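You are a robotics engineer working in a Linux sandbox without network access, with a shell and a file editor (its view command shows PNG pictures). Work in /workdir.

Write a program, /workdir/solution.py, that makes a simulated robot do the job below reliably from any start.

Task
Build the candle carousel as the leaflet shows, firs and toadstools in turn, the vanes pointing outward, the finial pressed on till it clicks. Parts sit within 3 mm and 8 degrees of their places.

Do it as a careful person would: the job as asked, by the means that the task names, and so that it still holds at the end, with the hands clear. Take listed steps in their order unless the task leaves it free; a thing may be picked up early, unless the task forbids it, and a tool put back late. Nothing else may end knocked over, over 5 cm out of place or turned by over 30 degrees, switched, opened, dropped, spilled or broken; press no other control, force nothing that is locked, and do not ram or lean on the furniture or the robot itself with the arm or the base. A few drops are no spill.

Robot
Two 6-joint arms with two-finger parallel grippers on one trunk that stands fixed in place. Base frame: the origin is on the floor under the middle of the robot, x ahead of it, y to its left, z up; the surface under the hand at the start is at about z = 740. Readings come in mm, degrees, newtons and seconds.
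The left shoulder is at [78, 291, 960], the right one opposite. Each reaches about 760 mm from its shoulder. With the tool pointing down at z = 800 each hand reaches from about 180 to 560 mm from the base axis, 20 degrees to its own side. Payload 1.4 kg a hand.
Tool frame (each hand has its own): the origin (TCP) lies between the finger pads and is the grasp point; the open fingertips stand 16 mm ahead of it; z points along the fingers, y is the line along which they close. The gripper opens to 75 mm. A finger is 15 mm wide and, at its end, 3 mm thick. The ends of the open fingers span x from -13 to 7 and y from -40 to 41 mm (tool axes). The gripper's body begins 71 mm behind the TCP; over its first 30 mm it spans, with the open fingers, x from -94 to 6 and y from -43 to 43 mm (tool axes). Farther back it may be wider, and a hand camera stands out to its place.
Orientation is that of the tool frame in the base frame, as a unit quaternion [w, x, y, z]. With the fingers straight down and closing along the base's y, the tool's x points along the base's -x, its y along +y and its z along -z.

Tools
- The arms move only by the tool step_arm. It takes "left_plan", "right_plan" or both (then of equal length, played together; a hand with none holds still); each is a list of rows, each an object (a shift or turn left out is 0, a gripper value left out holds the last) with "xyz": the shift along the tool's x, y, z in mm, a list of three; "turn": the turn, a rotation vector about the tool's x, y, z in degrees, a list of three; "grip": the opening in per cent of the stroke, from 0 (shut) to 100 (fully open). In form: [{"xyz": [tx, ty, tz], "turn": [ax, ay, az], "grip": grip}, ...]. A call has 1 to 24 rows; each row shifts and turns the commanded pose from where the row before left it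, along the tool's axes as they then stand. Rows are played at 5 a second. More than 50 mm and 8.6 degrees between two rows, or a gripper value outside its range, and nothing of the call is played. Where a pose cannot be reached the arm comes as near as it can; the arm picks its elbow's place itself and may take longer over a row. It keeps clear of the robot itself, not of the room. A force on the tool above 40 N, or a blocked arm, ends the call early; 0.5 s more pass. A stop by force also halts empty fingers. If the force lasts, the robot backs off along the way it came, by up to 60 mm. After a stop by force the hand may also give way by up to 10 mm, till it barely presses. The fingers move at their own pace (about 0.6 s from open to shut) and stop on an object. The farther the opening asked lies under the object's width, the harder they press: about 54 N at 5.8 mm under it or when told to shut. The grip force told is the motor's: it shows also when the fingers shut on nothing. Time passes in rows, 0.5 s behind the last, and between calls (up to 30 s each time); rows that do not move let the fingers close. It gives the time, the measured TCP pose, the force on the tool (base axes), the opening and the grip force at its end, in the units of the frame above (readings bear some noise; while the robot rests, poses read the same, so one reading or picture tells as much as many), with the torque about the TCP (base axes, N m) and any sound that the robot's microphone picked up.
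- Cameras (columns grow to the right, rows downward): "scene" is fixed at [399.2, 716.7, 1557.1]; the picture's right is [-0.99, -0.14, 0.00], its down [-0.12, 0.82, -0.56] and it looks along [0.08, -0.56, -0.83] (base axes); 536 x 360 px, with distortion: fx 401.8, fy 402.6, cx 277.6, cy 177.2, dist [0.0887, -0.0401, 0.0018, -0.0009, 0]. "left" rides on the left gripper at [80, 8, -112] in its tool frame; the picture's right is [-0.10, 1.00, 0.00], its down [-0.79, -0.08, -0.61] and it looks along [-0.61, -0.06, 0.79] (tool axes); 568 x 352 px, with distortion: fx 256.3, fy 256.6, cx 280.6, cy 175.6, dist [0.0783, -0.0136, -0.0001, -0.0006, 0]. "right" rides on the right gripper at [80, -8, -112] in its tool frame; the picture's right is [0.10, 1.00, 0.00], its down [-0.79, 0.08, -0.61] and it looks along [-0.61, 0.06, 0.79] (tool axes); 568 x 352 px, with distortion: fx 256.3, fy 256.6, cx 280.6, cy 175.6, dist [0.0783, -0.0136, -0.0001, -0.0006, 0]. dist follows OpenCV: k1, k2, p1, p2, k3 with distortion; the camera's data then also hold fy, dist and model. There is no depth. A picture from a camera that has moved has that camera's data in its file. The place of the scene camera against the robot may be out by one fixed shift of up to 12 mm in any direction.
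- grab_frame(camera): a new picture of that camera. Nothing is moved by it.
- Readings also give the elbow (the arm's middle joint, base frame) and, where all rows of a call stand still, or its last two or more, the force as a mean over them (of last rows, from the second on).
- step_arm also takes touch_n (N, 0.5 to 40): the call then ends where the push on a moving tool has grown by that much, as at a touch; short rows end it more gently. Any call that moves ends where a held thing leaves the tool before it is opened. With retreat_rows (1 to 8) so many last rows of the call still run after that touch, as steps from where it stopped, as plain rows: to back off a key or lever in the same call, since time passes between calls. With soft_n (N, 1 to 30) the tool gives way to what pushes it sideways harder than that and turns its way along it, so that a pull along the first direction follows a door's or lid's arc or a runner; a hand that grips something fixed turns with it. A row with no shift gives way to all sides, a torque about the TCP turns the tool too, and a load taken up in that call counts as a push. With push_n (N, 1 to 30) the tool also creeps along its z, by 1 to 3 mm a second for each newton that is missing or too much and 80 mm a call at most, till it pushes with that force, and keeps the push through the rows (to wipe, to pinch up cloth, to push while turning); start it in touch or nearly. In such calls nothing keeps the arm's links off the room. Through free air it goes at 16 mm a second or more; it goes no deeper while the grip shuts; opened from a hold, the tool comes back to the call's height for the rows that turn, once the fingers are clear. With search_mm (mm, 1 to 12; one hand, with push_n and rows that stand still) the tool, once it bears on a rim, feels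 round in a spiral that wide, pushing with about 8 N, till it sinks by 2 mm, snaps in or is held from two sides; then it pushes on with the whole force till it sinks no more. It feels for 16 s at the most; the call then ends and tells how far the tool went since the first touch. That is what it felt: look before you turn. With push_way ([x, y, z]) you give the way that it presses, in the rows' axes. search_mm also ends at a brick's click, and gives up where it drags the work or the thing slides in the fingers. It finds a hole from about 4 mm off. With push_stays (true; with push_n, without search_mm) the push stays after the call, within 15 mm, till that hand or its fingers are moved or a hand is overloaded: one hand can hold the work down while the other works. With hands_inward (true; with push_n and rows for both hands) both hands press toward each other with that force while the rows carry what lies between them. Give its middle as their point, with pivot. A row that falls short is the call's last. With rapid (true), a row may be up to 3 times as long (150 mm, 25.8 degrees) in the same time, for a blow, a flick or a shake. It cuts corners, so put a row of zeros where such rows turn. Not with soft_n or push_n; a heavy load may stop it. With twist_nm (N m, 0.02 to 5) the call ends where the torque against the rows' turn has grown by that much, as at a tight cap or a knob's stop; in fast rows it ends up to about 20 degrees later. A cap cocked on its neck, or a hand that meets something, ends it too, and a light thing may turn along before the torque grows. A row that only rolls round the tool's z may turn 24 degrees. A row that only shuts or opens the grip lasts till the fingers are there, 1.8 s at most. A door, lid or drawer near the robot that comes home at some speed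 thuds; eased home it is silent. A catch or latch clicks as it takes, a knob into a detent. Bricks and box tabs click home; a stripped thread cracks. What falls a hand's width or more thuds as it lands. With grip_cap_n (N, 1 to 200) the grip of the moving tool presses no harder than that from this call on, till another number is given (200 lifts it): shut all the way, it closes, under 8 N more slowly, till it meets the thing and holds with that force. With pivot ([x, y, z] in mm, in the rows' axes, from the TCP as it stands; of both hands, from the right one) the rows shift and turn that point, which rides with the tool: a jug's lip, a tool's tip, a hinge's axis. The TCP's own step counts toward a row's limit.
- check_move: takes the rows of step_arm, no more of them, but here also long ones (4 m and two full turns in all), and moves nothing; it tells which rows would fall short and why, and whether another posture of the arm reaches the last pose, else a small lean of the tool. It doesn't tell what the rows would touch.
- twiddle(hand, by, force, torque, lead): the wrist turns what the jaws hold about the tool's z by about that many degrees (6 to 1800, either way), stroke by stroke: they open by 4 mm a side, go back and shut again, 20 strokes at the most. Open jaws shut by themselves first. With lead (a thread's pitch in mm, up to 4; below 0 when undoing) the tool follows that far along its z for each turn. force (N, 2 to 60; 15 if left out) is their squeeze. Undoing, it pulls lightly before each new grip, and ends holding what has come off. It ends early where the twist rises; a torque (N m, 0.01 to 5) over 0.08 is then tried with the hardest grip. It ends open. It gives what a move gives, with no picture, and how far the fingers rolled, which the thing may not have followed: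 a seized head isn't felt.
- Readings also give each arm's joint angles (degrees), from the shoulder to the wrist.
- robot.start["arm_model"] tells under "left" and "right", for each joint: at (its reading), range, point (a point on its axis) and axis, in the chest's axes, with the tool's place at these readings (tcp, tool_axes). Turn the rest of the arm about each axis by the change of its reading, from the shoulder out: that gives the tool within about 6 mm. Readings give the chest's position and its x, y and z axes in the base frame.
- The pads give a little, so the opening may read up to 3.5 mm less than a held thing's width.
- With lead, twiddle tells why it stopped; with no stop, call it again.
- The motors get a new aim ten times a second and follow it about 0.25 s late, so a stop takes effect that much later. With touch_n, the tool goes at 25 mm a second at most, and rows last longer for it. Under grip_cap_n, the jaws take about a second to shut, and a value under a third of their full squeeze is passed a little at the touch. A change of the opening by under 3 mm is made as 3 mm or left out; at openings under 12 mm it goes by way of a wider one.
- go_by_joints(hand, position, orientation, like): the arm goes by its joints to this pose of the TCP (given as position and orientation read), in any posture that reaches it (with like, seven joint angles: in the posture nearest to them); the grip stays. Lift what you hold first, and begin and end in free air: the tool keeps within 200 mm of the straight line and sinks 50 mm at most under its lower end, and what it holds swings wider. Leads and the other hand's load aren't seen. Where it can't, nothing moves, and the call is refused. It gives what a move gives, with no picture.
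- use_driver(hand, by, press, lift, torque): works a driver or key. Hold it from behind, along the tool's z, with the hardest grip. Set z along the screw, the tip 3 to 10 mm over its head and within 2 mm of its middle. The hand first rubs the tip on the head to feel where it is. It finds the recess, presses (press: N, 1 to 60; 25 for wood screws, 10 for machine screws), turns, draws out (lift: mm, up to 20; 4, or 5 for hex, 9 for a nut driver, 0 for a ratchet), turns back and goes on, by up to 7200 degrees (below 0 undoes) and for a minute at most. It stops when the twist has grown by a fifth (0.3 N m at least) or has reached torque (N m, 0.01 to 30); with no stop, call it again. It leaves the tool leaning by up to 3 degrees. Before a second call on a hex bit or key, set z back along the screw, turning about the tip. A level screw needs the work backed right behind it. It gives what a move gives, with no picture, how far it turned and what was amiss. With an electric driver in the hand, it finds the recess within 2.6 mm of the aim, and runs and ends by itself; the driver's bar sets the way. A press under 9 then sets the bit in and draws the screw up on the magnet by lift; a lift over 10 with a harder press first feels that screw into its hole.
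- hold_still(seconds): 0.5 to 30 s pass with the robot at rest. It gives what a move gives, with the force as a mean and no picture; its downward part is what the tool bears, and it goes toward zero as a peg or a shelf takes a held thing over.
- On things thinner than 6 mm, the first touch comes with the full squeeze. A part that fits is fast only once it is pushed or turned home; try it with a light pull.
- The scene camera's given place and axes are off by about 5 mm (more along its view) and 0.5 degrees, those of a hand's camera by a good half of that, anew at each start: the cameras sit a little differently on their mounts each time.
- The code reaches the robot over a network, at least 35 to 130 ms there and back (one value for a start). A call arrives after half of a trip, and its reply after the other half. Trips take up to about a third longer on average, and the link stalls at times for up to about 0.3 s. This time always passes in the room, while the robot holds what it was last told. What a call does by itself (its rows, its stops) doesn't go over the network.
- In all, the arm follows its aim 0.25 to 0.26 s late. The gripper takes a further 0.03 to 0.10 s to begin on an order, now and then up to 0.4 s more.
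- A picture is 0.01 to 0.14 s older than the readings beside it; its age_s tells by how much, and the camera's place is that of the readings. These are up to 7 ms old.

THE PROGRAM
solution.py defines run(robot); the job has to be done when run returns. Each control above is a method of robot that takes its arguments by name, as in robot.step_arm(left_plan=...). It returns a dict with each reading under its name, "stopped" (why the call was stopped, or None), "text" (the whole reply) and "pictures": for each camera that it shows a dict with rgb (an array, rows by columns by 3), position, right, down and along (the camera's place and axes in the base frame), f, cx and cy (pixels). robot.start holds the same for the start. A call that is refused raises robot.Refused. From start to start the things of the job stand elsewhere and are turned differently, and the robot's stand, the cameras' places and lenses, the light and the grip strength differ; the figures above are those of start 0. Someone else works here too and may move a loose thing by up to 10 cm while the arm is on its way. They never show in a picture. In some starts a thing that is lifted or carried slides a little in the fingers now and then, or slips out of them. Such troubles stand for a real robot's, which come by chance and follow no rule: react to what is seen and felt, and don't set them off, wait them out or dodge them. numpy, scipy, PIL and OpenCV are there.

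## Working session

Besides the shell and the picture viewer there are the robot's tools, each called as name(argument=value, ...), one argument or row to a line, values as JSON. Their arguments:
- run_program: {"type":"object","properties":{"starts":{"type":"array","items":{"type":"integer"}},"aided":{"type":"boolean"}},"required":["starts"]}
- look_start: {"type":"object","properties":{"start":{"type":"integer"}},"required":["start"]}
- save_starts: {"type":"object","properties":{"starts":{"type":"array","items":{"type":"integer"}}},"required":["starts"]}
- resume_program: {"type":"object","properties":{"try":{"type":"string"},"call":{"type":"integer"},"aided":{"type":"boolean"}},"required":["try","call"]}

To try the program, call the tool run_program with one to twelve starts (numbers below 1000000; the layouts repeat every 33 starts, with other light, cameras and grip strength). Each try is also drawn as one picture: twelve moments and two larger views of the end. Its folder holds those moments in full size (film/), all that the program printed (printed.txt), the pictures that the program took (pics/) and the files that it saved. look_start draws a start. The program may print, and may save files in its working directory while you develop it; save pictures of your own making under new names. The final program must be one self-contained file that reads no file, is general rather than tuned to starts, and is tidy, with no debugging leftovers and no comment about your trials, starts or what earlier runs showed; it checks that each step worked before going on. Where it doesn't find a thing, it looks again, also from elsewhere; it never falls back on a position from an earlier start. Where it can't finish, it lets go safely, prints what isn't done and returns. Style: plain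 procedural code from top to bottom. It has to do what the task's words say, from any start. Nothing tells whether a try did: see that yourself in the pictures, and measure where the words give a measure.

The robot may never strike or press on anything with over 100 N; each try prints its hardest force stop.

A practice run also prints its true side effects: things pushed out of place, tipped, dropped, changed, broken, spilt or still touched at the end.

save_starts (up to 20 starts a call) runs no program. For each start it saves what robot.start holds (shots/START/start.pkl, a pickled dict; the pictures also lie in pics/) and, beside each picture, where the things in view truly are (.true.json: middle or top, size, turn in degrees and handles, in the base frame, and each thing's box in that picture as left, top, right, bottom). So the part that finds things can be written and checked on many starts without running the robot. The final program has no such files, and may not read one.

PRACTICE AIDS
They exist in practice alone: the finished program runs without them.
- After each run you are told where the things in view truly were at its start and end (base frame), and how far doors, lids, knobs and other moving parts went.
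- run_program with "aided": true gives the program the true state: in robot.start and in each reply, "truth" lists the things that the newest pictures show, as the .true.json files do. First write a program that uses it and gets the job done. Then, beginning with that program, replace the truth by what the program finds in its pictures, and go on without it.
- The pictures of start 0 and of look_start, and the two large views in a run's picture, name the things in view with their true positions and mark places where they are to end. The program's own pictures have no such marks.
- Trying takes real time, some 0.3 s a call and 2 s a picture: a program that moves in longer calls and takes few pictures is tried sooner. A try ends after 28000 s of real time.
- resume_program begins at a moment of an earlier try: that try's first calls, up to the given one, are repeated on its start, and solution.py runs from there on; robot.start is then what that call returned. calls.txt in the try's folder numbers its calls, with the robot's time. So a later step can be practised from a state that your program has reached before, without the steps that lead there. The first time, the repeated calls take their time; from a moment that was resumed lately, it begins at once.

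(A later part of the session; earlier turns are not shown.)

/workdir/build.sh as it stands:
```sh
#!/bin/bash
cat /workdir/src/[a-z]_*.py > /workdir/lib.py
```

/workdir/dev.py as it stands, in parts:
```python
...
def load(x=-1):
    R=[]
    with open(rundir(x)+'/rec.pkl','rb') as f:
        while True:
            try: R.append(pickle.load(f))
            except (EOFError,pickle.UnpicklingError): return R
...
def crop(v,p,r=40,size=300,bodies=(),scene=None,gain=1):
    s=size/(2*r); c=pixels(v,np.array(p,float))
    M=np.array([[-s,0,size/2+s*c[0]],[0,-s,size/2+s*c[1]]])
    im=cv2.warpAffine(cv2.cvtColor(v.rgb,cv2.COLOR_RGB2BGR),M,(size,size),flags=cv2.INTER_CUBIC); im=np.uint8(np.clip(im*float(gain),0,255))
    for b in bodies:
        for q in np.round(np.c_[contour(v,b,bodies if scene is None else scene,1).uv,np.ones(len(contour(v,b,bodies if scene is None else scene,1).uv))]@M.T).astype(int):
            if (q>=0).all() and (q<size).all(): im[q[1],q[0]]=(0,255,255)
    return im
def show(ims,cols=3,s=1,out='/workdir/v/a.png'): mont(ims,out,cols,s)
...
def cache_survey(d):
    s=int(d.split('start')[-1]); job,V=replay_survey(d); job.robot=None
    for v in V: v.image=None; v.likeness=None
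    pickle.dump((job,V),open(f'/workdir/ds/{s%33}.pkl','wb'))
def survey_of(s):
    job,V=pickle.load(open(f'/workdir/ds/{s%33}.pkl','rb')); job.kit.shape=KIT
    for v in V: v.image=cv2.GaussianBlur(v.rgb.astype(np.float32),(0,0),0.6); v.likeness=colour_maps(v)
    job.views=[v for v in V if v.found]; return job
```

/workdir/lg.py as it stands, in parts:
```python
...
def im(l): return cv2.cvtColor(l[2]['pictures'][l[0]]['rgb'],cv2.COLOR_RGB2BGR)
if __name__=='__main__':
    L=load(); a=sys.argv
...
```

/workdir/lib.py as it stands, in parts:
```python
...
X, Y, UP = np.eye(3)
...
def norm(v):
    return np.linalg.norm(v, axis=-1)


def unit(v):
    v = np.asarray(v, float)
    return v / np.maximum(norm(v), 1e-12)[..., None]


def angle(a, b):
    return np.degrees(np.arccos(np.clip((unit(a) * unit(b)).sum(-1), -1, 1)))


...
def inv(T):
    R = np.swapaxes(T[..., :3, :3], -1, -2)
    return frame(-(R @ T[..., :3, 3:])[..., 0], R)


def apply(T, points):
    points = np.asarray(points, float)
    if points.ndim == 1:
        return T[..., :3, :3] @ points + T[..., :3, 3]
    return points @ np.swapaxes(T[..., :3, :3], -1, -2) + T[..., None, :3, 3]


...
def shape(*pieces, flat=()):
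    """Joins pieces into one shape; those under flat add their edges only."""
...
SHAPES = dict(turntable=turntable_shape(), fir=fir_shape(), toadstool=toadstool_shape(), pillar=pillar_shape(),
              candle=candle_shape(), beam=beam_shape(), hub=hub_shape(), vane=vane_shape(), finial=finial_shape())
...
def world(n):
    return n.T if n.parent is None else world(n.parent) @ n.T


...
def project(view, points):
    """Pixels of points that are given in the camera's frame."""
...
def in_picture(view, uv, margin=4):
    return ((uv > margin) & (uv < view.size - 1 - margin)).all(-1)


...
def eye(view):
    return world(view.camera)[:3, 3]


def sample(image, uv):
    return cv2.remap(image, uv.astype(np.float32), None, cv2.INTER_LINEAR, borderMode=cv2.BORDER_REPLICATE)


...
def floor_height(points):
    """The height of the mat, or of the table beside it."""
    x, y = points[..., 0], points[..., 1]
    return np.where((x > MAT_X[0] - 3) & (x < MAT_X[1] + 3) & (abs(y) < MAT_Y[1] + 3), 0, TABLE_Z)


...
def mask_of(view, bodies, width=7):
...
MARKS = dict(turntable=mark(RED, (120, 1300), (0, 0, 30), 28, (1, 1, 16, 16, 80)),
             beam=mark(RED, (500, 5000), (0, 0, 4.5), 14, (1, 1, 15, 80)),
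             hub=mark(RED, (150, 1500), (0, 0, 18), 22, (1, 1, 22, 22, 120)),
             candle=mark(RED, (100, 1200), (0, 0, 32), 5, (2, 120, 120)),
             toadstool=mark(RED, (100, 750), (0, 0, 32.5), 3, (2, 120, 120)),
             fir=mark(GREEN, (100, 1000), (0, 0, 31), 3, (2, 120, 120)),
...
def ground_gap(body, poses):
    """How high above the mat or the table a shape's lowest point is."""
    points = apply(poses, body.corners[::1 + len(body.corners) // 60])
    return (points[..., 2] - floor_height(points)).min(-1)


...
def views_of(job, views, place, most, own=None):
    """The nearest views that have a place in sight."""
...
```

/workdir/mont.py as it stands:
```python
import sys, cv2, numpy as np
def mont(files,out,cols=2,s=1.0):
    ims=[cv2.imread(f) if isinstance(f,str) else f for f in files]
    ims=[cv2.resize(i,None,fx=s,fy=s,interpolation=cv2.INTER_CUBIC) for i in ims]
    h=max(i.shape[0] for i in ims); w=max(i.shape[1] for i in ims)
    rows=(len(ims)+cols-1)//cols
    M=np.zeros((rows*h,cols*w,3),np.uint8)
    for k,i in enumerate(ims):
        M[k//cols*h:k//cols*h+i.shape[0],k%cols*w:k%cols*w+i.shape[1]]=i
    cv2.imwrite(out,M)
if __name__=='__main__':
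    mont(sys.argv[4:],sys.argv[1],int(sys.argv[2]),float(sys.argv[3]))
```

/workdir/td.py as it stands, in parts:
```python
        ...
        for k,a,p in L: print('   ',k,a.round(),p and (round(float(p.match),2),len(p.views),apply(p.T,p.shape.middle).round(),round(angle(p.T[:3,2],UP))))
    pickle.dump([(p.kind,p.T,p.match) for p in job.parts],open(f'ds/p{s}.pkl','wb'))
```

run_program(
  starts=[57,58,59,60,61,62,63,64,65],
)

```text
start 57: the program ran to its end; ended at 83 s after 53 calls; force stops 0; side effects: none; picture: runs/020_start57/film.png
truly, at the start (base frame, mm): spindle turntable middle [679.0, 267.0, 824.0], turned 2.0 degrees; fir figure middle [482.0, 409.0, 776.0], turned 90.0 degrees; toadstool figure middle [568.0, 292.0, 769.0], turned 70.0 degrees; fir figure middle [403.0, 420.0, 776.0], turned -164.0 degrees; toadstool figure middle [388.0, 284.0, 769.0], turned -9.0 degrees; turned pillar middle [624.0, 419.0, 810.0], turned -90.0 degrees; turned pillar middle [624.0, 363.0, 810.0], turned -90.0 degrees; top beam middle [444.0, 356.0, 753.0], turned -92.0 degrees; small candle middle [424.0, 141.0, 780.0], turned -90.0 degrees; small candle middle [424.0, 91.0, 780.0], turned -90.0 degrees; small candle middle [424.0, 41.0, 780.0], turned -90.0 degrees; small candle middle [424.0, -9.0, 780.0], turned -90.0 degrees; fan hub middle [384.0, -115.0, 773.0], turned -80.0 degrees; fan vane middle [524.0, -134.0, 764.0], turned -90.0 degrees; fan vane middle [601.0, -85.0, 757.0], turned 114.0 degrees; fan vane middle [691.0, -132.0, 750.0], turned 4.0 degrees
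truly, at the end (base frame, mm): spindle turntable middle [679.0, 267.0, 824.0], turned 2.0 degrees; fir figure middle [482.0, 409.0, 776.0], turned 90.0 degrees; toadstool figure middle [568.0, 292.0, 769.0], turned 70.0 degrees; fir figure middle [403.0, 420.0, 776.0], turned -164.0 degrees; toadstool figure middle [388.0, 284.0, 769.0], turned -9.0 degrees; turned pillar middle [624.0, 419.0, 810.0], turned -90.0 degrees; turned pillar middle [624.0, 363.0, 810.0], turned -90.0 degrees; top beam middle [444.0, 356.0, 753.0], turned -92.0 degrees; small candle middle [424.0, 141.0, 780.0], turned -90.0 degrees; small candle middle [424.0, 91.0, 780.0], turned -90.0 degrees; small candle middle [424.0, 41.0, 780.0], turned -90.0 degrees; small candle middle [424.0, -9.0, 780.0], turned -90.0 degrees; fan hub middle [384.0, -115.0, 773.0], turned -80.0 degrees; fan vane middle [524.0, -134.0, 764.0], turned -90.0 degrees; fan vane middle [601.0, -85.0, 757.0], turned 114.0 degrees; fan vane middle [691.0, -132.0, 750.0], turned 4.0 degrees

start 58: the program ran to its end; ended at 88 s after 54 calls; force stops 0; side effects: none; picture: runs/020_start58/film.png
truly, at the start (base frame, mm): spindle turntable middle [576.0, 204.0, 824.0], turned -59.0 degrees; fir figure middle [392.0, 431.0, 767.0], turned 104.0 degrees; toadstool figure middle [488.0, 310.0, 769.0], turned 98.0 degrees; fir figure middle [399.0, 255.0, 776.0], turned -1.0 degrees; toadstool figure middle [282.0, 135.0, 769.0], turned 105.0 degrees; turned pillar middle [524.0, 369.0, 810.0], turned -90.0 degrees; turned pillar middle [524.0, 313.0, 810.0], turned -90.0 degrees; top beam middle [300.0, 367.0, 753.0], turned 111.0 degrees; small candle middle [324.0, 91.0, 780.0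], turned -90.0 degrees; small candle middle [324.0, 41.0, 780.0], turned -90.0 degrees; small candle middle [324.0, -9.0, 780.0], turned -90.0 degrees; small candle middle [324.0, -59.0, 780.0], turned -90.0 degrees; fan hub middle [298.0, -165.0, 773.0], turned -69.0 degrees; fan vane middle [619.0, -147.0, 750.0], turned -117.0 degrees; fan vane middle [490.0, -184.0, 764.0], turned -90.0 degrees; fan vane middle [556.0, -184.0, 764.0], turned -90.0 degrees
truly, at the end (base frame, mm): spindle turntable middle [576.0, 204.0, 824.0], turned -59.0 degrees; toadstool figure middle [488.0, 310.0, 769.0], turned 98.0 degrees; fir figure middle [399.0, 255.0, 776.0], turned -1.0 degrees; toadstool figure middle [282.0, 135.0, 769.0], turned 105.0 degrees; turned pillar middle [524.0, 369.0, 810.0], turned -90.0 degrees; turned pillar middle [524.0, 313.0, 810.0], turned -90.0 degrees; top beam middle [300.0, 367.0, 753.0], turned 111.0 degrees; small candle middle [324.0, 91.0, 780.0], turned -90.0 degrees; small candle middle [324.0, 41.0, 780.0], turned -90.0 degrees; small candle middle [324.0, -9.0, 780.0], turned -90.0 degrees; small candle middle [324.0, -59.0, 780.0], turned -90.0 degrees; fan hub middle [298.0, -165.0, 773.0], turned -69.0 degrees; fan vane middle [619.0, -147.0, 750.0], turned -117.0 degrees; fan vane middle [490.0, -184.0, 764.0], turned -90.0 degrees; fan vane middle [556.0, -184.0, 764.0], turned -90.0 degrees; fan vane middle [438.0, -326.0, 759.0], turned 96.0 degrees

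start 59: the program ran to its end; ended at 85 s after 53 calls; force stops 0; side effects: none; picture: runs/020_start59/film.png
truly, at the start (base frame, mm): spindle turntable middle [636.0, 387.0, 811.0], turned -79.0 degrees; fir figure middle [485.0, 496.0, 776.0], turned 107.0 degrees; toadstool figure middle [417.0, 461.0, 769.0], turned 16.0 degrees; fir figure middle [411.0, 380.0, 776.0], turned 67.0 degrees; toadstool figure middle [341.0, 392.0, 769.0], turned 173.0 degrees; turned pillar middle [574.0, 469.0, 810.0], turned -90.0 degrees; turned pillar middle [574.0, 413.0, 810.0], turned -90.0 degrees; top beam middle [366.0, 340.0, 753.0], turned -1.0 degrees; small candle middle [374.0, 191.0, 780.0], turned -90.0 degrees; small candle middle [374.0, 141.0, 780.0], turned -90.0 degrees; small candle middle [374.0, 91.0, 780.0], turned -90.0 degrees; small candle middle [374.0, 41.0, 780.0], turned -90.0 degrees; fan hub middle [384.0, -74.0, 773.0], turned -90.0 degrees; fan vane middle [474.0, -84.0, 764.0], turned -90.0 degrees; fan vane middle [531.0, -39.0, 759.0], turned 85.0 degrees; fan vane middle [606.0, -84.0, 764.0], turned -90.0 degrees
truly, at the end (base frame, mm): spindle turntable middle [636.0, 387.0, 811.0], turned -79.0 degrees; fir figure middle [485.0, 496.0, 776.0], turned 107.0 degrees; toadstool figure middle [417.0, 461.0, 769.0], turned 16.0 degrees; fir figure middle [411.0, 380.0, 776.0], turned 67.0 degrees; toadstool figure middle [341.0, 392.0, 769.0], turned 173.0 degrees; turned pillar middle [574.0, 469.0, 810.0], turned -90.0 degrees; turned pillar middle [574.0, 413.0, 810.0], turned -90.0 degrees; top beam middle [366.0, 340.0, 753.0], turned -1.0 degrees; small candle middle [374.0, 191.0, 780.0],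 turned -90.0 degrees; small candle middle [374.0, 141.0, 780.0], turned -90.0 degrees; small candle middle [374.0, 91.0, 780.0], turned -90.0 degrees; small candle middle [374.0, 41.0, 780.0], turned -90.0 degrees; fan hub middle [384.0, -74.0, 773.0], turned -90.0 degrees; fan vane middle [474.0, -84.0, 764.0], turned -90.0 degrees; fan vane middle [531.0, -39.0, 759.0], turned 85.0 degrees; fan vane middle [606.0, -84.0, 764.0], turned -90.0 degrees

start 60: the program ran to its end; ended at 93 s after 54 calls; force stops 0; side effects: none; picture: runs/020_start60/film.png
truly, at the start (base frame, mm): spindle turntable middle [474.0, 266.0, 824.0], turned -90.0 degrees; fir figure middle [523.0, 453.0, 776.0], turned 171.0 degrees; toadstool figure middle [328.0, 385.0, 769.0], turned -105.0 degrees; fir figure middle [413.0, 379.0, 776.0], turned 93.0 degrees; toadstool figure middle [234.0, -15.0, 769.0], turned -105.0 degrees; turned pillar middle [474.0, 419.0, 810.0], turned -90.0 degrees; turned pillar middle [474.0, 363.0, 810.0], turned -90.0 degrees; top beam middle [289.0, 331.0, 753.0], turned -90.0 degrees; small candle middle [274.0, 141.0, 780.0], turned -90.0 degrees; small candle middle [274.0, 91.0, 780.0], turned -90.0 degrees; small candle middle [274.0, 41.0, 780.0], turned -90.0 degrees; small candle middle [274.0, -9.0, 780.0], turned -90.0 degrees; fan hub middle [257.0, -123.0, 773.0], turned -60.0 degrees; fan vane middle [374.0, -134.0, 764.0], turned -90.0 degrees; fan vane middle [440.0, -134.0, 764.0], turned -90.0 degrees; fan vane middle [599.0, -99.0, 750.0], turned -65.0 degrees
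truly, at the end (base frame, mm): spindle turntable middle [474.0, 266.0, 824.0], turned -90.0 degrees; fir figure middle [523.0, 453.0, 776.0], turned 171.0 degrees; toadstool figure middle [234.0, -15.0, 769.0], turned -105.0 degrees; turned pillar middle [474.0, 363.0, 810.0], turned -90.0 degrees; top beam middle [289.0, 331.0, 753.0], turned -90.0 degrees; small candle middle [274.0, 141.0, 780.0], turned -90.0 degrees; small candle middle [274.0, 91.0, 780.0], turned -90.0 degrees; small candle middle [274.0, 41.0, 780.0], turned -90.0 degrees; small candle middle [274.0, -9.0, 780.0], turned -90.0 degrees; fan hub middle [257.0, -123.0, 773.0], turned -60.0 degrees; fan vane middle [374.0, -134.0, 764.0], turned -90.0 degrees; fan vane middle [440.0, -134.0, 764.0], turned -90.0 degrees; fan vane middle [599.0, -99.0, 750.0], turned -65.0 degrees; fan vane middle [357.0, -250.0, 761.0], turned 38.0 degrees; fan vane middle [290.0, -261.0, 761.0], turned -98.0 degrees; fan vane middle [473.0, -289.0, 759.0], turned 140.0 degrees

start 61: the program ran to its end; ended at 82 s after 53 calls; force stops 0; side effects: none; picture: runs/020_start61/film.png
truly, at the start (base frame, mm): spindle turntable middle [658.0, 341.0, 815.0], turned 111.0 degrees; fir figure middle [615.0, 475.0, 767.0], turned 95.0 degrees; toadstool figure middle [505.0, 315.0, 769.0], turned -106.0 degrees; fir figure middle [523.0, 362.0, 776.0], turned 19.0 degrees; toadstool figure middle [332.0, 254.0, 769.0], turned -37.0 degrees; turned pillar middle [574.0, 419.0, 810.0], turned -90.0 degrees; turned pillar middle [574.0, 363.0, 810.0], turned -90.0 degrees; top beam middle [387.0, 401.0, 753.0], turned 53.0 degrees; small candle middle [374.0, 141.0, 780.0], turned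 -90.0 degrees; small candle middle [374.0, 91.0, 780.0], turned -90.0 degrees; small candle middle [374.0, 41.0, 780.0], turned -90.0 degrees; small candle middle [374.0, -9.0, 780.0], turned -90.0 degrees; fan hub middle [345.0, -97.0, 773.0], turned 2.0 degrees; fan vane middle [458.0, -149.0, 759.0], turned -155.0 degrees; fan vane middle [540.0, -134.0, 764.0], turned -90.0 degrees; fan vane middle [664.0, -98.0, 751.0], turned 47.0 degrees
truly, at the end (base frame, mm): spindle turntable middle [658.0, 341.0, 815.0], turned 111.0 degrees; fir figure middle [615.0, 475.0, 767.0], turned 95.0 degrees; toadstool figure middle [505.0, 315.0, 769.0], turned -106.0 degrees; fir figure middle [523.0, 362.0, 776.0], turned 19.0 degrees; toadstool figure middle [332.0, 254.0, 769.0], turned -37.0 degrees; turned pillar middle [574.0, 419.0, 810.0], turned -90.0 degrees; turned pillar middle [574.0, 363.0, 810.0], turned -90.0 degrees; top beam middle [387.0, 401.0, 753.0], turned 53.0 degrees; small candle middle [374.0, 141.0, 780.0], turned -90.0 degrees; small candle middle [374.0, 91.0, 780.0], turned -90.0 degrees; small candle middle [374.0, 41.0, 780.0], turned -90.0 degrees; small candle middle [374.0, -9.0, 780.0], turned -90.0 degrees; fan hub middle [345.0, -97.0, 773.0], turned 2.0 degrees; fan vane middle [458.0, -149.0, 759.0], turned -155.0 degrees; fan vane middle [540.0, -134.0, 764.0], turned -90.0 degrees; fan vane middle [664.0, -98.0, 751.0], turned 47.0 degrees

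start 62: the program ran to its end; ended at 84 s after 52 calls; force stops 0; side effects: none; picture: runs/020_start62/film.png
truly, at the start (base frame, mm): spindle turntable middle [550.0, 146.0, 824.0], turned -107.0 degrees; fir figure middle [456.0, 339.0, 776.0], turned 135.0 degrees; toadstool figure middle [395.0, 198.0, 769.0], turned 131.0 degrees; fir figure middle [467.0, 250.0, 776.0], turned -18.0 degrees; toadstool figure middle [283.0, 86.0, 769.0], turned -147.0 degrees; turned pillar middle [524.0, 319.0, 810.0], turned -90.0 degrees; turned pillar middle [524.0, 263.0, 810.0], turned -90.0 degrees; top beam middle [325.0, 324.0, 753.0], turned 134.0 degrees; small candle middle [324.0, 41.0, 780.0], turned -90.0 degrees; small candle middle [324.0, -9.0, 780.0], turned -90.0 degrees; small candle middle [324.0, -59.0, 780.0], turned -90.0 degrees; small candle middle [324.0, -109.0, 780.0], turned -90.0 degrees; fan hub middle [313.0, -211.0, 773.0], turned 153.0 degrees; fan vane middle [424.0, -234.0, 764.0], turned -90.0 degrees; fan vane middle [490.0, -234.0, 764.0], turned -90.0 degrees; fan vane middle [607.0, -236.0, 755.0], turned -64.0 degrees
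truly, at the end (base frame, mm): spindle turntable middle [550.0, 146.0, 824.0], turned -107.0 degrees; fir figure middle [456.0, 339.0, 776.0], turned 135.0 degrees; toadstool figure middle [395.0, 198.0, 769.0], turned 131.0 degrees; fir figure middle [467.0, 250.0, 776.0], turned -18.0 degrees; toadstool figure middle [283.0, 86.0, 769.0], turned -147.0 degrees; turned pillar middle [524.0, 319.0, 810.0], turned -90.0 degrees; turned pillar middle [524.0, 263.0, 810.0], turned -90.0 degrees; top beam middle [325.0, 324.0, 753.0], turned 134.0 degrees; small candle middle [324.0, 41.0, 780.0], turned -90.0 degrees; small candle middle [324.0, -9.0, 780.0], turned -90.0 degrees; small candle middle [324.0, -59.0, 780.0], turned -90.0 degrees; small candle middle [324.0, -109.0, 780.0], turned -90.0 degrees; fan hub middle [313.0, -211.0, 773.0], turned 153.0 degrees; fan vane middle [424.0, -234.0, 764.0], turned -90.0 degrees; fan vane middle [490.0, -234.0, 764.0], turned -90.0 degrees; fan vane middle [607.0, -236.0, 755.0], turned -64.0 degrees

start 63: the program ran to its end; ended at 81 s after 53 calls; force stops 0; side effects: none; picture: runs/020_start63/film.png
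truly, at the start (base frame, mm): spindle turntable middle [567.0, 302.0, 824.0], turned -101.0 degrees; fir figure middle [541.0, 537.0, 767.0], turned -98.0 degrees; toadstool figure middle [390.0, 424.0, 769.0], turned 158.0 degrees; fir figure middle [424.0, 354.0, 779.0], turned -90.0 degrees; toadstool figure middle [283.0, 354.0, 769.0], turned 169.0 degrees; turned pillar middle [524.0, 469.0, 810.0], turned -90.0 degrees; turned pillar middle [524.0, 413.0, 810.0], turned -90.0 degrees; top beam middle [339.0, 381.0, 753.0], turned -90.0 degrees; small candle middle [324.0, 191.0, 780.0], turned -90.0 degrees; small candle middle [324.0, 141.0, 780.0], turned -90.0 degrees; small candle middle [324.0, 91.0, 780.0], turned -90.0 degrees; small candle middle [324.0, 41.0, 780.0], turned -90.0 degrees; fan hub middle [334.0, -74.0, 773.0], turned -90.0 degrees; fan vane middle [424.0, -84.0, 764.0], turned -90.0 degrees; fan vane middle [490.0, -84.0, 764.0], turned -90.0 degrees; fan vane middle [565.0, -12.0, 759.0], turned 11.0 degrees
truly, at the end (base frame, mm): spindle turntable middle [567.0, 302.0, 824.0], turned -101.0 degrees; fir figure middle [541.0, 537.0, 767.0], turned -98.0 degrees; toadstool figure middle [390.0, 424.0, 769.0], turned 158.0 degrees; fir figure middle [424.0, 354.0, 779.0], turned -90.0 degrees; toadstool figure middle [283.0, 354.0, 769.0], turned 169.0 degrees; turned pillar middle [524.0, 469.0, 810.0], turned -90.0 degrees; turned pillar middle [524.0, 413.0, 810.0], turned -90.0 degrees; top beam middle [339.0, 381.0, 753.0], turned -90.0 degrees; small candle middle [324.0, 191.0, 780.0], turned -90.0 degrees; small candle middle [324.0, 141.0, 780.0], turned -90.0 degrees; small candle middle [324.0, 91.0, 780.0],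 turned -90.0 degrees; small candle middle [324.0, 41.0, 780.0], turned -90.0 degrees; fan hub middle [334.0, -74.0, 773.0], turned -90.0 degrees; fan vane middle [424.0, -84.0, 764.0], turned -90.0 degrees; fan vane middle [490.0, -84.0, 764.0], turned -90.0 degrees; fan vane middle [565.0, -12.0, 759.0], turned 11.0 degrees

start 64: the program ran to its end; ended at 84 s after 52 calls; force stops 0; side effects: none; picture: runs/020_start64/film.png
truly, at the start (base frame, mm): spindle turntable middle [658.0, 291.0, 815.0], turned -9.0 degrees; fir figure middle [402.0, 467.0, 755.0], turned 7.0 degrees; toadstool figure middle [439.0, 377.0, 769.0], turned -89.0 degrees; fir figure middle [443.0, 310.0, 776.0], turned 76.0 degrees; toadstool figure middle [338.0, 42.0, 769.0], turned 138.0 degrees; turned pillar middle [500.0, 429.0, 810.0], turned -78.0 degrees; turned pillar middle [512.0, 374.0, 810.0], turned -78.0 degrees; top beam middle [346.0, 275.0, 753.0], turned 104.0 degrees; small candle middle [363.0, 116.0, 780.0], turned -78.0 degrees; small candle middle [373.0, 67.0, 780.0], turned -78.0 degrees; small candle middle [384.0, 18.0, 780.0], turned -78.0 degrees; small candle middle [394.0, -31.0, 780.0], turned -78.0 degrees; fan hub middle [382.0, -131.0, 773.0], turned -178.0 degrees; fan vane middle [518.0, -132.0, 764.0], turned -78.0 degrees; fan vane middle [582.0, -118.0, 764.0], turned -78.0 degrees; fan vane middle [649.0, -120.0, 757.0], turned 169.0 degrees
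truly, at the end (base frame, mm): spindle turntable middle [658.0, 291.0, 815.0], turned -9.0 degrees; fir figure middle [402.0, 467.0, 755.0], turned 7.0 degrees; toadstool figure middle [439.0, 377.0, 769.0], turned -89.0 degrees; fir figure middle [443.0, 310.0, 776.0], turned 76.0 degrees; toadstool figure middle [338.0, 42.0, 769.0], turned 138.0 degrees; turned pillar middle [500.0, 429.0, 810.0], turned -78.0 degrees; turned pillar middle [512.0, 374.0, 810.0], turned -78.0 degrees; top beam middle [346.0, 275.0, 753.0], turned 104.0 degrees; small candle middle [363.0, 116.0, 780.0], turned -78.0 degrees; small candle middle [373.0, 67.0, 780.0], turned -78.0 degrees; small candle middle [384.0, 18.0, 780.0], turned -78.0 degrees; small candle middle [394.0, -31.0, 780.0], turned -78.0 degrees; fan hub middle [382.0, -131.0, 773.0], turned -178.0 degrees; fan vane middle [518.0, -132.0, 764.0], turned -78.0 degrees; fan vane middle [582.0, -118.0, 764.0], turned -78.0 degrees; fan vane middle [649.0, -120.0, 757.0], turned 169.0 degrees

start 65: the program ran to its end; ended at 81 s after 52 calls; force stops 0; side effects: none; picture: runs/020_start65/film.png
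truly, at the start (base frame, mm): spindle turntable middle [687.0, 380.0, 811.0], turned -176.0 degrees; fir figure middle [526.0, 398.0, 776.0], turned -152.0 degrees; toadstool figure middle [483.0, 258.0, 769.0], turned -103.0 degrees; fir figure middle [661.0, 290.0, 776.0], turned 99.0 degrees; toadstool figure middle [354.0, 86.0, 750.0], turned 96.0 degrees; turned pillar middle [624.0, 369.0, 810.0], turned -90.0 degrees; turned pillar middle [624.0, 313.0, 810.0], turned -90.0 degrees; top beam middle [412.0, 232.0, 753.0], turned -70.0 degrees; small candle middle [424.0, 91.0, 780.0], turned -90.0 degrees; small candle middle [424.0, 41.0, 780.0], turned -90.0 degrees; small candle middle [424.0, -9.0, 780.0], turned -90.0 degrees; small candle middle [424.0, -59.0, 780.0], turned -90.0 degrees; fan hub middle [397.0, -162.0, 773.0], turned -8.0 degrees; fan vane middle [509.0, -162.0, 761.0], turned 27.0 degrees; fan vane middle [590.0, -184.0, 764.0], turned -90.0 degrees; fan vane middle [681.0, -189.0, 753.0], turned -31.0 degrees
truly, at the end (base frame, mm): spindle turntable middle [687.0, 380.0, 811.0], turned -176.0 degrees; fir figure middle [526.0, 398.0, 776.0], turned -152.0 degrees; toadstool figure middle [483.0, 258.0, 769.0], turned -103.0 degrees; fir figure middle [661.0, 290.0, 776.0], turned 99.0 degrees; toadstool figure middle [354.0, 86.0, 750.0], turned 96.0 degrees; turned pillar middle [624.0, 369.0, 810.0], turned -90.0 degrees; turned pillar middle [624.0, 313.0, 810.0], turned -90.0 degrees; top beam middle [412.0, 232.0, 753.0], turned -70.0 degrees; small candle middle [424.0, 91.0, 780.0], turned -90.0 degrees; small candle middle [424.0, 41.0, 780.0], turned -90.0 degrees; small candle middle [424.0, -9.0, 780.0], turned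 -90.0 degrees; small candle middle [424.0, -59.0, 780.0], turned -90.0 degrees; fan hub middle [397.0, -162.0, 773.0], turned -8.0 degrees; fan vane middle [509.0, -162.0, 761.0], turned 27.0 degrees; fan vane middle [590.0, -184.0, 764.0], turned -90.0 degrees; fan vane middle [681.0, -189.0, 753.0], turned -31.0 degrees
```

```bash
cd /workdir; export OMP_NUM_THREADS=1 OPENBLAS_NUM_THREADS=1; ./build.sh; cat > cs.py <<'E'
from dev import *
for d in sys.argv[1:]: cache_survey(d)
E
ls -d runs/019* runs/020* | xargs -P2 -n6 python3 cs.py; ls ds; for d in runs/019* runs/020*; do echo -n "$d "; python3 -c "
import re,sys
t=open('$d/log.txt').read(); v=eval(t.split(' ',1)[1]); print(len(v),min(v))"; done
```

```text
0.pkl
1.pkl
10.pkl
11.pkl
12.pkl
13.pkl
14.pkl
15.pkl
16.pkl
17.pkl
18.pkl
19.pkl
2.pkl
20.pkl
21.pkl
22.pkl
23.pkl
24.pkl
25.pkl
26.pkl
27.pkl
28.pkl
29.pkl
3.pkl
30.pkl
31.pkl
32.pkl
4.pkl
5.pkl
6.pkl
7.pkl
8.pkl
9.pkl
p0.pkl
p1.pkl
p10.pkl
p11.pkl
p12.pkl
p2.pkl
p3.pkl
p4.pkl
p6.pkl
p7.pkl
p8.pkl
p9.pkl
runs/019_start38 24 0.49
runs/019_start46 24 0.46
runs/019_start47 24 0.61
runs/019_start48 24 0.59
runs/019_start49 24 0.53
runs/019_start50 24 0.58
runs/019_start51 24 0.55
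runs/019_start52 23 0.35
runs/019_start53 24 0.45
runs/019_start54 24 0.52
runs/019_start55 24 0.57
runs/019_start56 24 0.6
runs/020_start57 24 0.6
runs/020_start58 24 0.55
runs/020_start59 24 0.57
runs/020_start60 24 0.5
runs/020_start61 24 0.62
runs/020_start62 24 0.52
runs/020_start63 24 0.53
runs/020_start64 24 0.62
runs/020_start65 24 0.49
```

```bash
cd /workdir; export OMP_NUM_THREADS=1 OPENBLAS_NUM_THREADS=1; (python3 td.py 5 13 14 15 16 17 18 19 20 21 22 > /tmp/a.txt 2>&1 &  python3 td.py 23 24 25 26 27 28 29 30 31 32 > /tmp/b.txt 2>&1; wait); cat /tmp/a.txt /tmp/b.txt
```

```text
5: 10s tries 17 missing [] [beam [-148.  265.    4.] d[0.8 0.3 0.2] tilt 7/0] low  false [(0.33, 'fir')]
13: 14s tries 25 missing [] [beam [-148.  265.    4.] d[0.7 0.1 0.5] tilt 9/0] low fir0.55 vane0.54 false [(0.29, 'vane')]
14: 14s tries 24 missing [] [beam [-148.  265.    4.] d[0.9 0.1 0.1] tilt 8/0] [vane [   6. -217.   10.] d[63.4 16.5  3.4] tilt 0/71] low vane0.46 false [(0.41, 'vane')]
15: 14s tries 26 missing ['vane'] [beam [-120.  242.    4.] d[0.6 0.2 0.3] tilt 6/0] [vane [-230.  -43.    6.] d[ 233.2 -157.4    7.6] tilt 0/109] low vane0.51 false [(0.46, 'beam')]
16: 12s tries 21 missing ['turntable'] low  false [(0.21, 'vane')]
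17: 11s tries 20 missing [] low  false [(0.48, 'toadstool')]
18: 10s tries 17 missing ['vane'] [vane [ 125. -195.    1.] d[-121.8   -5.4   12.5] tilt 0/71] low  false [(0.31, 'vane')]
19: 11s tries 21 missing ['vane'] [turntable [ 98. 207.  75.] d[-77.9 -74.9  -9.1] tilt 29/0] [beam [-148.  265.    4.] d[1.  0.1 1. ] tilt 17/0] low  false [(0.31, 'vane')]
20: 10s tries 17 missing [] low vane0.55 vane0.51 false [(0.43, 'beam')]
21: 18s tries 30 missing ['vane'] low fir0.56 false [(0.42, 'vane')]
22: 14s tries 25 missing ['vane'] low  false [(0.33, 'vane')]
23: 13s tries 22 missing ['vane'] low  false [(0.29, 'vane')]
24: 9s tries 16 missing [] low  false [(0.13, 'beam')]
25: 12s tries 20 missing ['vane'] [vane [ 132. -163.    1.] d[-62.5 -37.5  12.4] tilt 0/71] low  false [(0.32, 'vane')]
26: 15s tries 25 missing [] low vane0.52 false [(0.39, 'vane')]
27: 15s tries 25 missing ['vane'] [beam [-148.  265.    4.] d[0.9 0.  0.2] tilt 8/0] low  false [(0.32, 'vane')]
28: 10s tries 19 missing [] low  false [(0.3, 'vane')]
29: 11s tries 21 missing ['vane'] [vane [ 120. -202.    6.] d[-116.8    1.5    7.5] tilt 0/82] low  false [(0.48, 'beam')]
30: 11s tries 18 missing ['vane'] low  false [(0.24, 'vane')]
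31: 10s tries 16 missing ['vane'] low  false [(0.27, 'vane')]
32: 13s tries 22 missing ['turntable', 'vane'] low vane0.55 false [(0.35, 'vane')]
```

```bash
cd /workdir; export OMP_NUM_THREADS=1 OPENBLAS_NUM_THREADS=1; cat > t.py <<'E'
from dev import *
def ortho(job,xr,yr,z=3,s=1.6,pick=0):
    xs=np.arange(xr[1],xr[0],-1/s); ys=np.arange(yr[1],yr[0],-1/s)
    P=np.dstack([*np.meshgrid(xs,ys,indexing='ij'),np.full((len(xs),len(ys)),z)])
    best=np.full(P.shape[:2],1e9); out=np.zeros(P.shape,np.uint8)
    for v in job.views:
        c=apply(inv(world(v.camera)),P); uv=project(v,c); m=mask_of(v,v.blockers[:3]).astype(np.float32)
        d=norm(P-eye(v)); cost=d/((eye(v)[2]-z)/d)**2+1e9*(~in_picture(v,uv)|(c[...,2]<30)|(sample(m,uv)>0))
        k=cost<best; best[k]=cost[k]; out[k]=cv2.remap(v.rgb,uv.astype(np.float32),None,cv2.INTER_CUBIC)[k]
    return cv2.cvtColor(out,cv2.COLOR_RGB2BGR),lambda p:(int((yr[1]-p[1])*s),int((xr[1]-p[0])*s))
if __name__=='__main__':
  ims=[]
  for s in map(int,sys.argv[1:]):
    job=survey_of(s); im,f=ortho(job,(-290,230),(-520,-60),s=.95)
    for k,T,m in pickle.load(open(f'ds/p{s}.pkl','rb')):
        if k in('vane','finial','hub'): cv2.circle(im,f(apply(T,MARKS[k].point)),10,(0,255,255),1)
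    cv2.putText(im,str(s),(5,20),0,.7,(255,255,255),2); ims.append(im)
  show(ims,4)
E
python3 t.py 18 19 21 22 23 25 27 29 30 31 32 15
```

```text
(no output)
```

View /workdir/v/a.png

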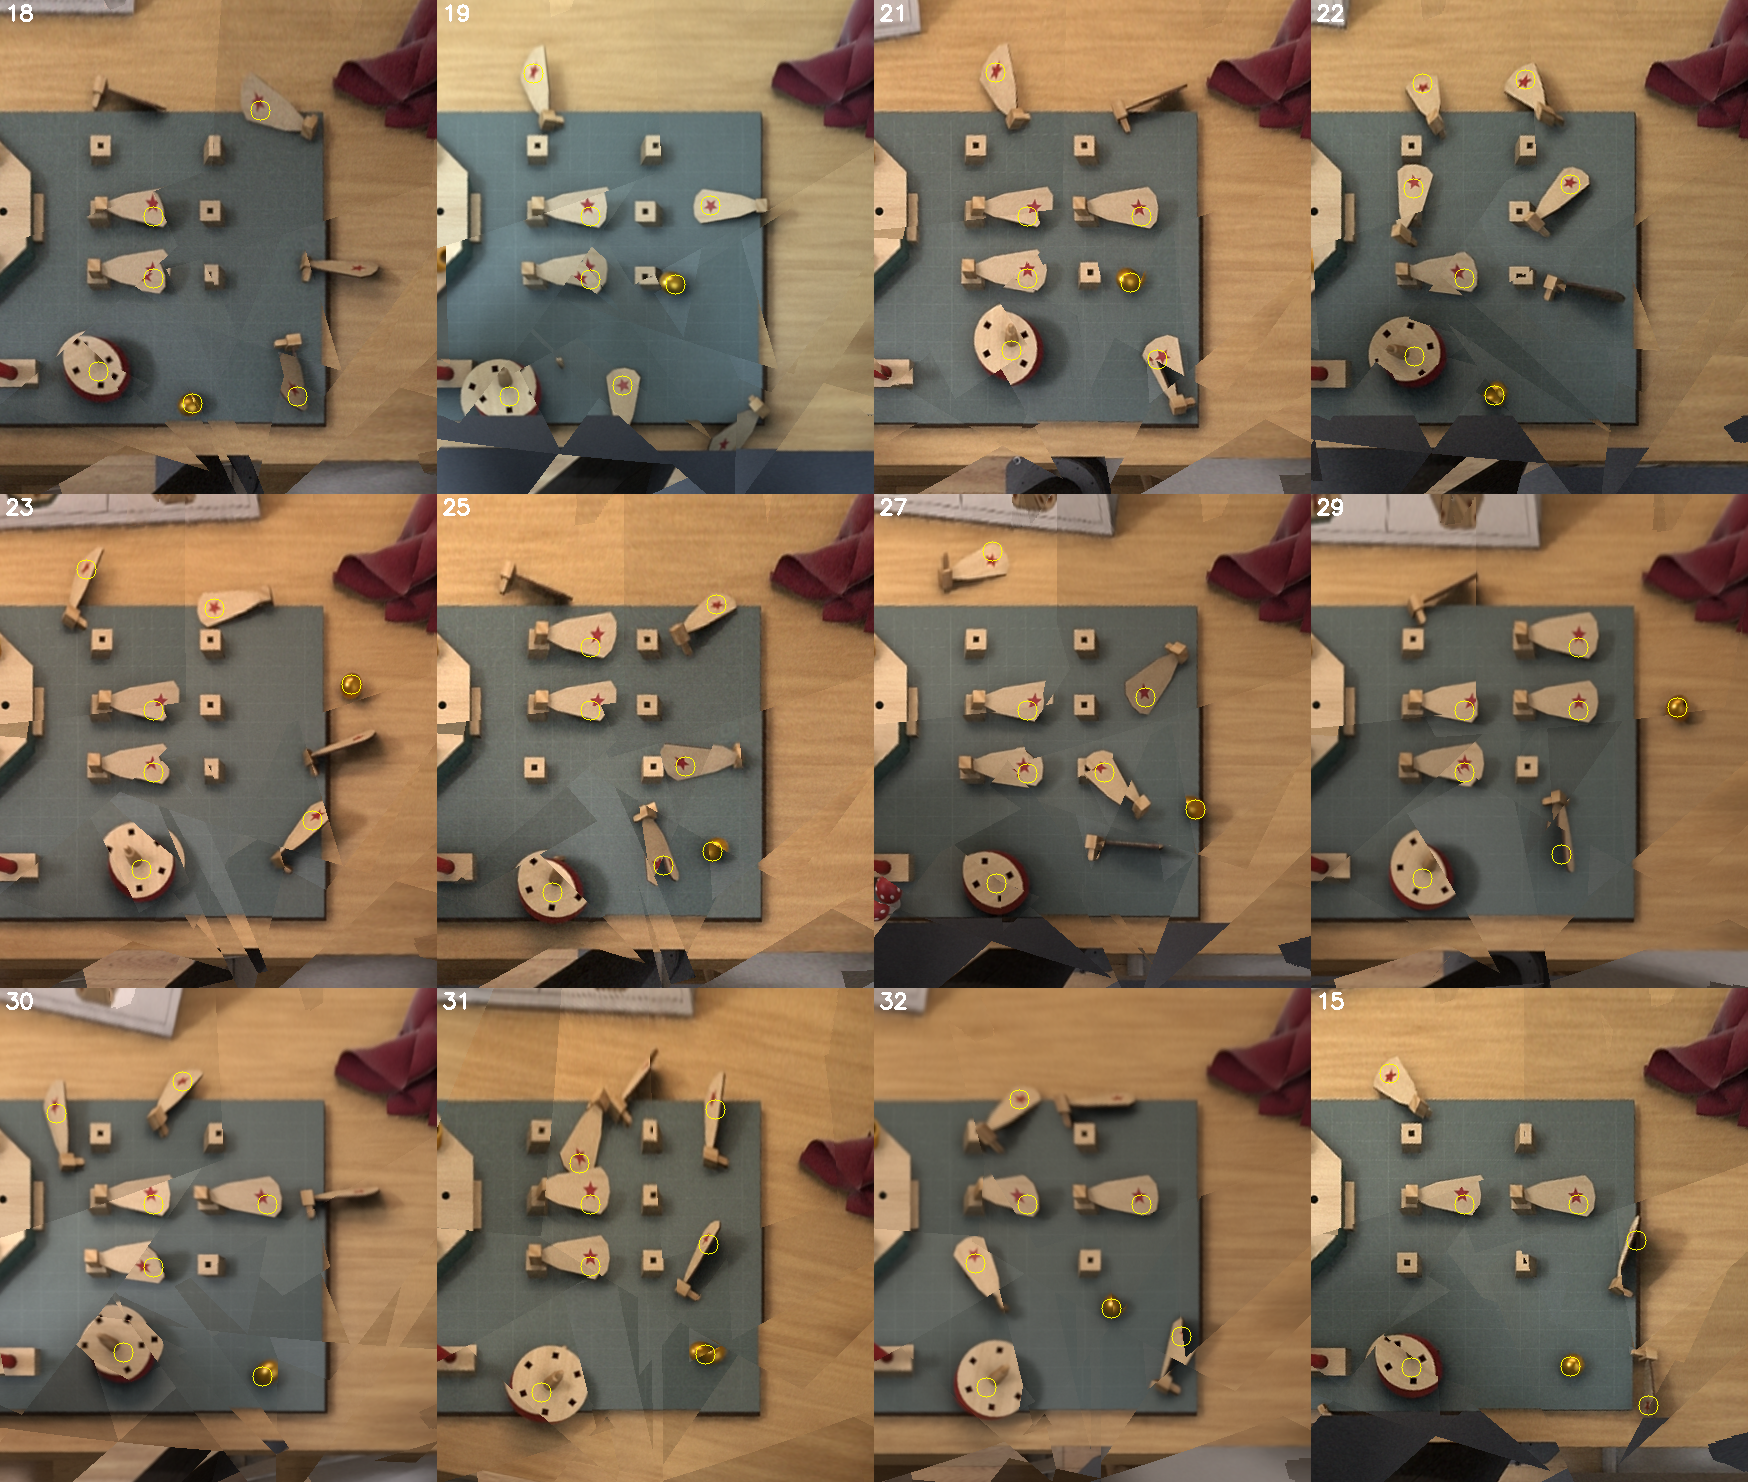

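```bash
cd /workdir; export OMP_NUM_THREADS=1 OPENBLAS_NUM_THREADS=1; cat > t2.py <<'E'
from dev import *
from collections import Counter
for kind in ('vane','turntable','hub','fir','toadstool','beam'):
  U=[]
  for s in range(33):
    for k,T,m in pickle.load(open(f'ds/p{s}.pkl','rb')):
        if k==kind:
            u=T[2,:3]
            if kind not in('vane','beam'): u=np.array([np.hypot(*u[:2]),0,u[2]])
            U.append((u,s,float(ground_gap(SHAPES[k],T[None])[0])))
  C=[]
  for u,s,g in U:
    for c in C:
        if angle(c[0][0],u)<7: c.append((u,s,g)); break
    else: C.append([(u,s,g)])
  print(kind)
  for c in sorted(C,key=lambda c:-len(c)): m=unit(np.mean([x[0] for x in c],0)); print('  ',len(c),m,round(angle(m,UP)),[x[1] for x in c][:12],'gap',np.round(np.median([x[2] for x in c]),1))
b=SHAPES['vane']; vol=[ConvexHull(s).volume for s in b.solids]; com=np.average([s.mean(0) for s in b.solids],0,vol); print(com,vol)
H=ConvexHull(b.corners)
for sx,e in zip(H.simplices,H.equations):
    p=com-(e[:3]@com+e[3])*e[:3]; A=b.corners[sx]; w=np.linalg.lstsq(np.r_[A.T,np.ones((1,3))],np.r_[p,1],rcond=None)[0]
    if w.min()>-.05: print(-e[:3],round(angle(-e[:3],UP)),w.min().round(2))
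E
python3 t2.py
```

```text
vane
   72 [-0.  0.  1.] 0 [0, 0, 0, 1, 1, 1, 2, 2, 2, 2, 3, 3] gap -0.6
   38 [ 0.08 -0.95  0.31] 72 [1, 3, 3, 4, 6, 7, 7, 8, 9, 9, 9, 10] gap -0.5
   17 [-0.07 -0.45  0.89] 27 [0, 4, 5, 7, 10, 11, 13, 14, 16, 19, 19, 20] gap -1.9
   11 [ 0.15 -0.99 -0.01] 91 [0, 12, 13, 13, 15, 16, 17, 17, 18, 20, 24] gap -0.2
   10 [-0.28 -0.62  0.74] 43 [3, 15, 22, 24, 24, 25, 26, 28, 28, 32] gap -1.3
   5 [-0.34 -0.4   0.85] 31 [1, 1, 5, 22, 24] gap -1.7
   5 [-0.1   0.41 -0.91] 155 [3, 5, 11, 20, 27] gap -0.1
   4 [-0.07 -0.95  0.31] 72 [10, 19, 21, 23] gap -0.8
   3 [-0.18 -0.59  0.79] 38 [17, 17, 22] gap -1.4
   2 [-0.17 -0.03  0.99] 10 [2, 24] gap -1.6
   2 [-0.3  -0.19  0.93] 21 [6, 13] gap -1.8
   2 [-0.2  -0.48  0.85] 31 [7, 11] gap -1.7
   1 [-0.01  0.71 -0.7 ] 134 [2] gap -0.1
   1 [ 0.13 -0.35  0.93] 22 [4] gap -2.7
   1 [-0.14  0.05  0.99] 9 [4] gap -10.5
   1 [ 0.08  0.94 -0.33] 109 [7] gap 0.4
   1 [0.62 0.7  0.35] 70 [8] gap -12.2
   1 [ 0.22 -0.9   0.39] 67 [12] gap -2.0
   1 [ 0.67  0.74 -0.03] 92 [14] gap -7.5
   1 [ 0.15 -0.94 -0.3 ] 107 [16] gap -0.9
   1 [-0.2  -0.8   0.56] 56 [30] gap -0.9
   1 [-0.06 -0.75  0.66] 49 [31] gap -2.3
turntable
   26 [0. 0. 1.] 0 [0, 1, 2, 3, 4, 5, 6, 8, 9, 10, 11, 12] gap -0.2
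   3 [0.49 0.   0.87] 29 [14, 19, 20] gap -0.2
   1 [0.34 0.   0.94] 20 [26] gap -0.3
hub
   30 [0. 0. 1.] 0 [0, 2, 3, 4, 5, 6, 7, 8, 9, 10, 11, 13] gap -0.1
   2 [0.47 0.   0.88] 28 [1, 17] gap -1.6
   1 [0.63 0.   0.78] 39 [12] gap -6.3
fir
   62 [0. 0. 1.] 0 [0, 0, 1, 1, 2, 2, 3, 3, 4, 5, 5, 6] gap 0.2
   3 [ 0.98  0.   -0.2 ] 101 [4, 14, 20] gap 0.7
   1 [ 0.83  0.   -0.56] 124 [31] gap -0.4
toadstool
   63 [0. 0. 1.] 0 [0, 0, 1, 1, 2, 2, 3, 3, 4, 4, 5, 5] gap -0.0
   3 [0.97 0.   0.24] 76 [6, 12, 32] gap 0.1
beam
   25 [-0.  0.  1.] 0 [0, 1, 3, 4, 5, 6, 8, 9, 10, 15, 16, 17] gap -0.1
   3 [ 0.   -0.14  0.99] 8 [11, 13, 14] gap -1.5
   2 [-0.01  0.35  0.94] 20 [2, 19] gap -2.0
   1 [0.   0.26 0.97] 15 [7] gap -2.7
   1 [-0.36 -0.09  0.93] 22 [12] gap -18.0
   1 [0.   0.14 0.99] 8 [27] gap -1.6
[27.92 -0.   19.12] [405.35, 1830.0159999999998, 3466.880000000002]
[ 0.15  0.99 -0.01] 91 0.31
[ 0.1  -0.96  0.24] 76 0.21
[-0.2  -0.59  0.78] 38 0.15
[-0.24 -0.45  0.86] 31 0.06
[-0.11  0.4  -0.91] 155 0.12
[ 1.  0. -0.] 90 0.08
[0.98 0.   0.22] 77 0.14
[-0.98 -0.16 -0.07] 94 0.1
[-0.98  0.16  0.07] 86 0.1
```

```bash
cd /workdir; export OMP_NUM_THREADS=1 OPENBLAS_NUM_THREADS=1; grep -l finial shots/*/pics/*.true.json | wc -l; cat > t2.py <<'E'
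from dev import *
ims=[]
for s in (18,19,21,22,23,25,27,29,30,31,32,15):
    job=survey_of(s)
    for k,T,m in pickle.load(open(f'ds/p{s}.pkl','rb')):
        if k=='finial':
            c=apply(T,(0,0,11)); V=views_of(job,job.views,c,9); V.sort(key=lambda v:angle(eye(v)-c,UP))
            print(s,c,round(m,2),[round(angle(eye(v)-c,UP)) for v in V])
            ims+=[crop(v,c,16,160) for v in (V[0],V[-1])]
show(ims,8)
E
python3 t2.py
```

```text
0
18 [-194.76 -262.32    9.72] 0.89 [25, 33, 38, 46, 51, 55, 60, 68, 69]
19 [ -69.34 -311.03    9.67] 0.9 [31, 35, 42, 48, 51, 51, 55, 63, 69]
21 [ -67.33 -330.1     9.5 ] 0.89 [30, 35, 42, 44, 51, 51, 53, 65, 67]
22 [-186.75 -253.43    9.47] 0.88 [35, 37, 38, 48, 51, 51, 63, 66]
23 [  29.88 -429.75    0.4 ] 0.79 [32, 42, 48, 49, 54, 56, 60, 65, 69]
25 [-146.65 -350.06    9.91] 0.9 [39, 40, 44, 48, 62, 65, 66, 68, 70]
27 [-102.55 -398.22    9.63] 0.84 [35, 36, 41, 45, 54, 61, 66, 67]
29 [   5.69 -445.28    2.19] 0.77 [40, 49, 52, 56, 60, 60, 67, 69, 70]
30 [-178.82 -336.04    9.9 ] 0.88 [39, 41, 43, 43, 56, 67, 69]
31 [-155.5  -343.11    9.62] 0.86 [38, 38, 43, 48, 50, 62, 65, 66, 72]
32 [-107.33 -310.      9.74] 0.82 [29, 29, 38, 40, 44, 48, 50, 50, 64]
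15 [-168.71 -332.8     9.64] 0.89 [20, 40, 42, 45, 64, 65, 70]
```

View /workdir/v/a.png

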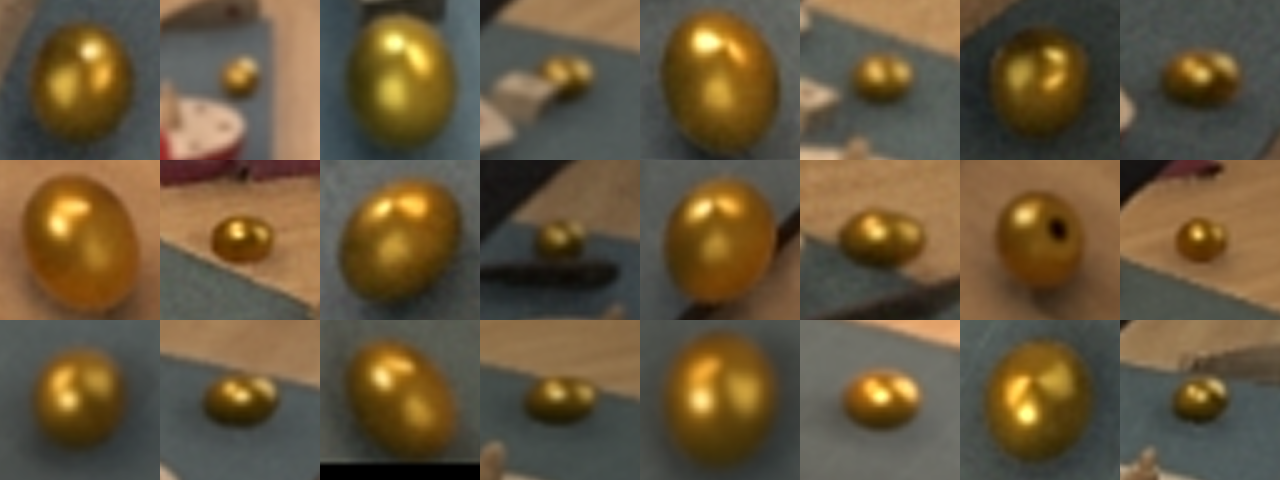

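```bash
cd /workdir; export OMP_NUM_THREADS=1 OPENBLAS_NUM_THREADS=1; cat > t2.py <<'E'
from dev import *
ims=[]
for s in range(33):
    for k,T,m in pickle.load(open(f'ds/p{s}.pkl','rb')):
        if k=='finial':
            c=apply(T,(0,0,11)); h=c[2]-floor_height(c); print(s,c.round(),round(float(h),1),end='; ')
            if h>10.3 or h<9:
                job=survey_of(s); V=views_of(job,job.views,c,6); ims+=[crop(v,c,16,130) for v in (V*2)[:6]]
show(ims,12)
E
python3 t2.py
```

```text
0 [-152. -266.    9.] 9.5; 1 [ -95. -420.    1.] 10.1; 2 [-198. -364.   10.] 10.0; 3 [   7. -412.    3.] 11.5; 4 [-113. -330.   10.] 9.5; 5 [-200. -340.    9.] 9.3; 6 [-188. -326.   10.] 9.9; 7 [-166. -230.    9.] 9.3; 8 [-184. -304.   10.] 9.6; 9 [-121. -263.   10.] 9.5; 10 [-124. -273.   10.] 9.7; 11 [-203. -251.   10.] 9.6; 12 [ -24. -390.    9.] 9.3; 13 [-111. -320.   11.] 10.5; 14 [-211. -321.   10.] 9.8; 15 [-169. -333.   10.] 9.6; 16 [-223. -272.    2.] 11.0; 17 [-180. -348.   10.] 9.6; 18 [-195. -262.   10.] 9.7; 19 [ -69. -311.   10.] 9.7; 20 [-205. -323.   10.] 9.8; 21 [ -67. -330.    9.] 9.5; 22 [-187. -253.    9.] 9.5; 23 [  30. -430.    0.] 9.4; 24 [-114. -230.   10.] 9.5; 25 [-147. -350.   10.] 9.9; 26 [-212. -347.   10.] 9.8; 27 [-103. -398.   10.] 9.6; 28 [  98. -294.   10.] 10.1; 29 [   6. -445.    2.] 11.2; 30 [-179. -336.   10.] 9.9; 31 [-155. -343.   10.] 9.6; 32 [-107. -310.   10.] 9.7; 
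```

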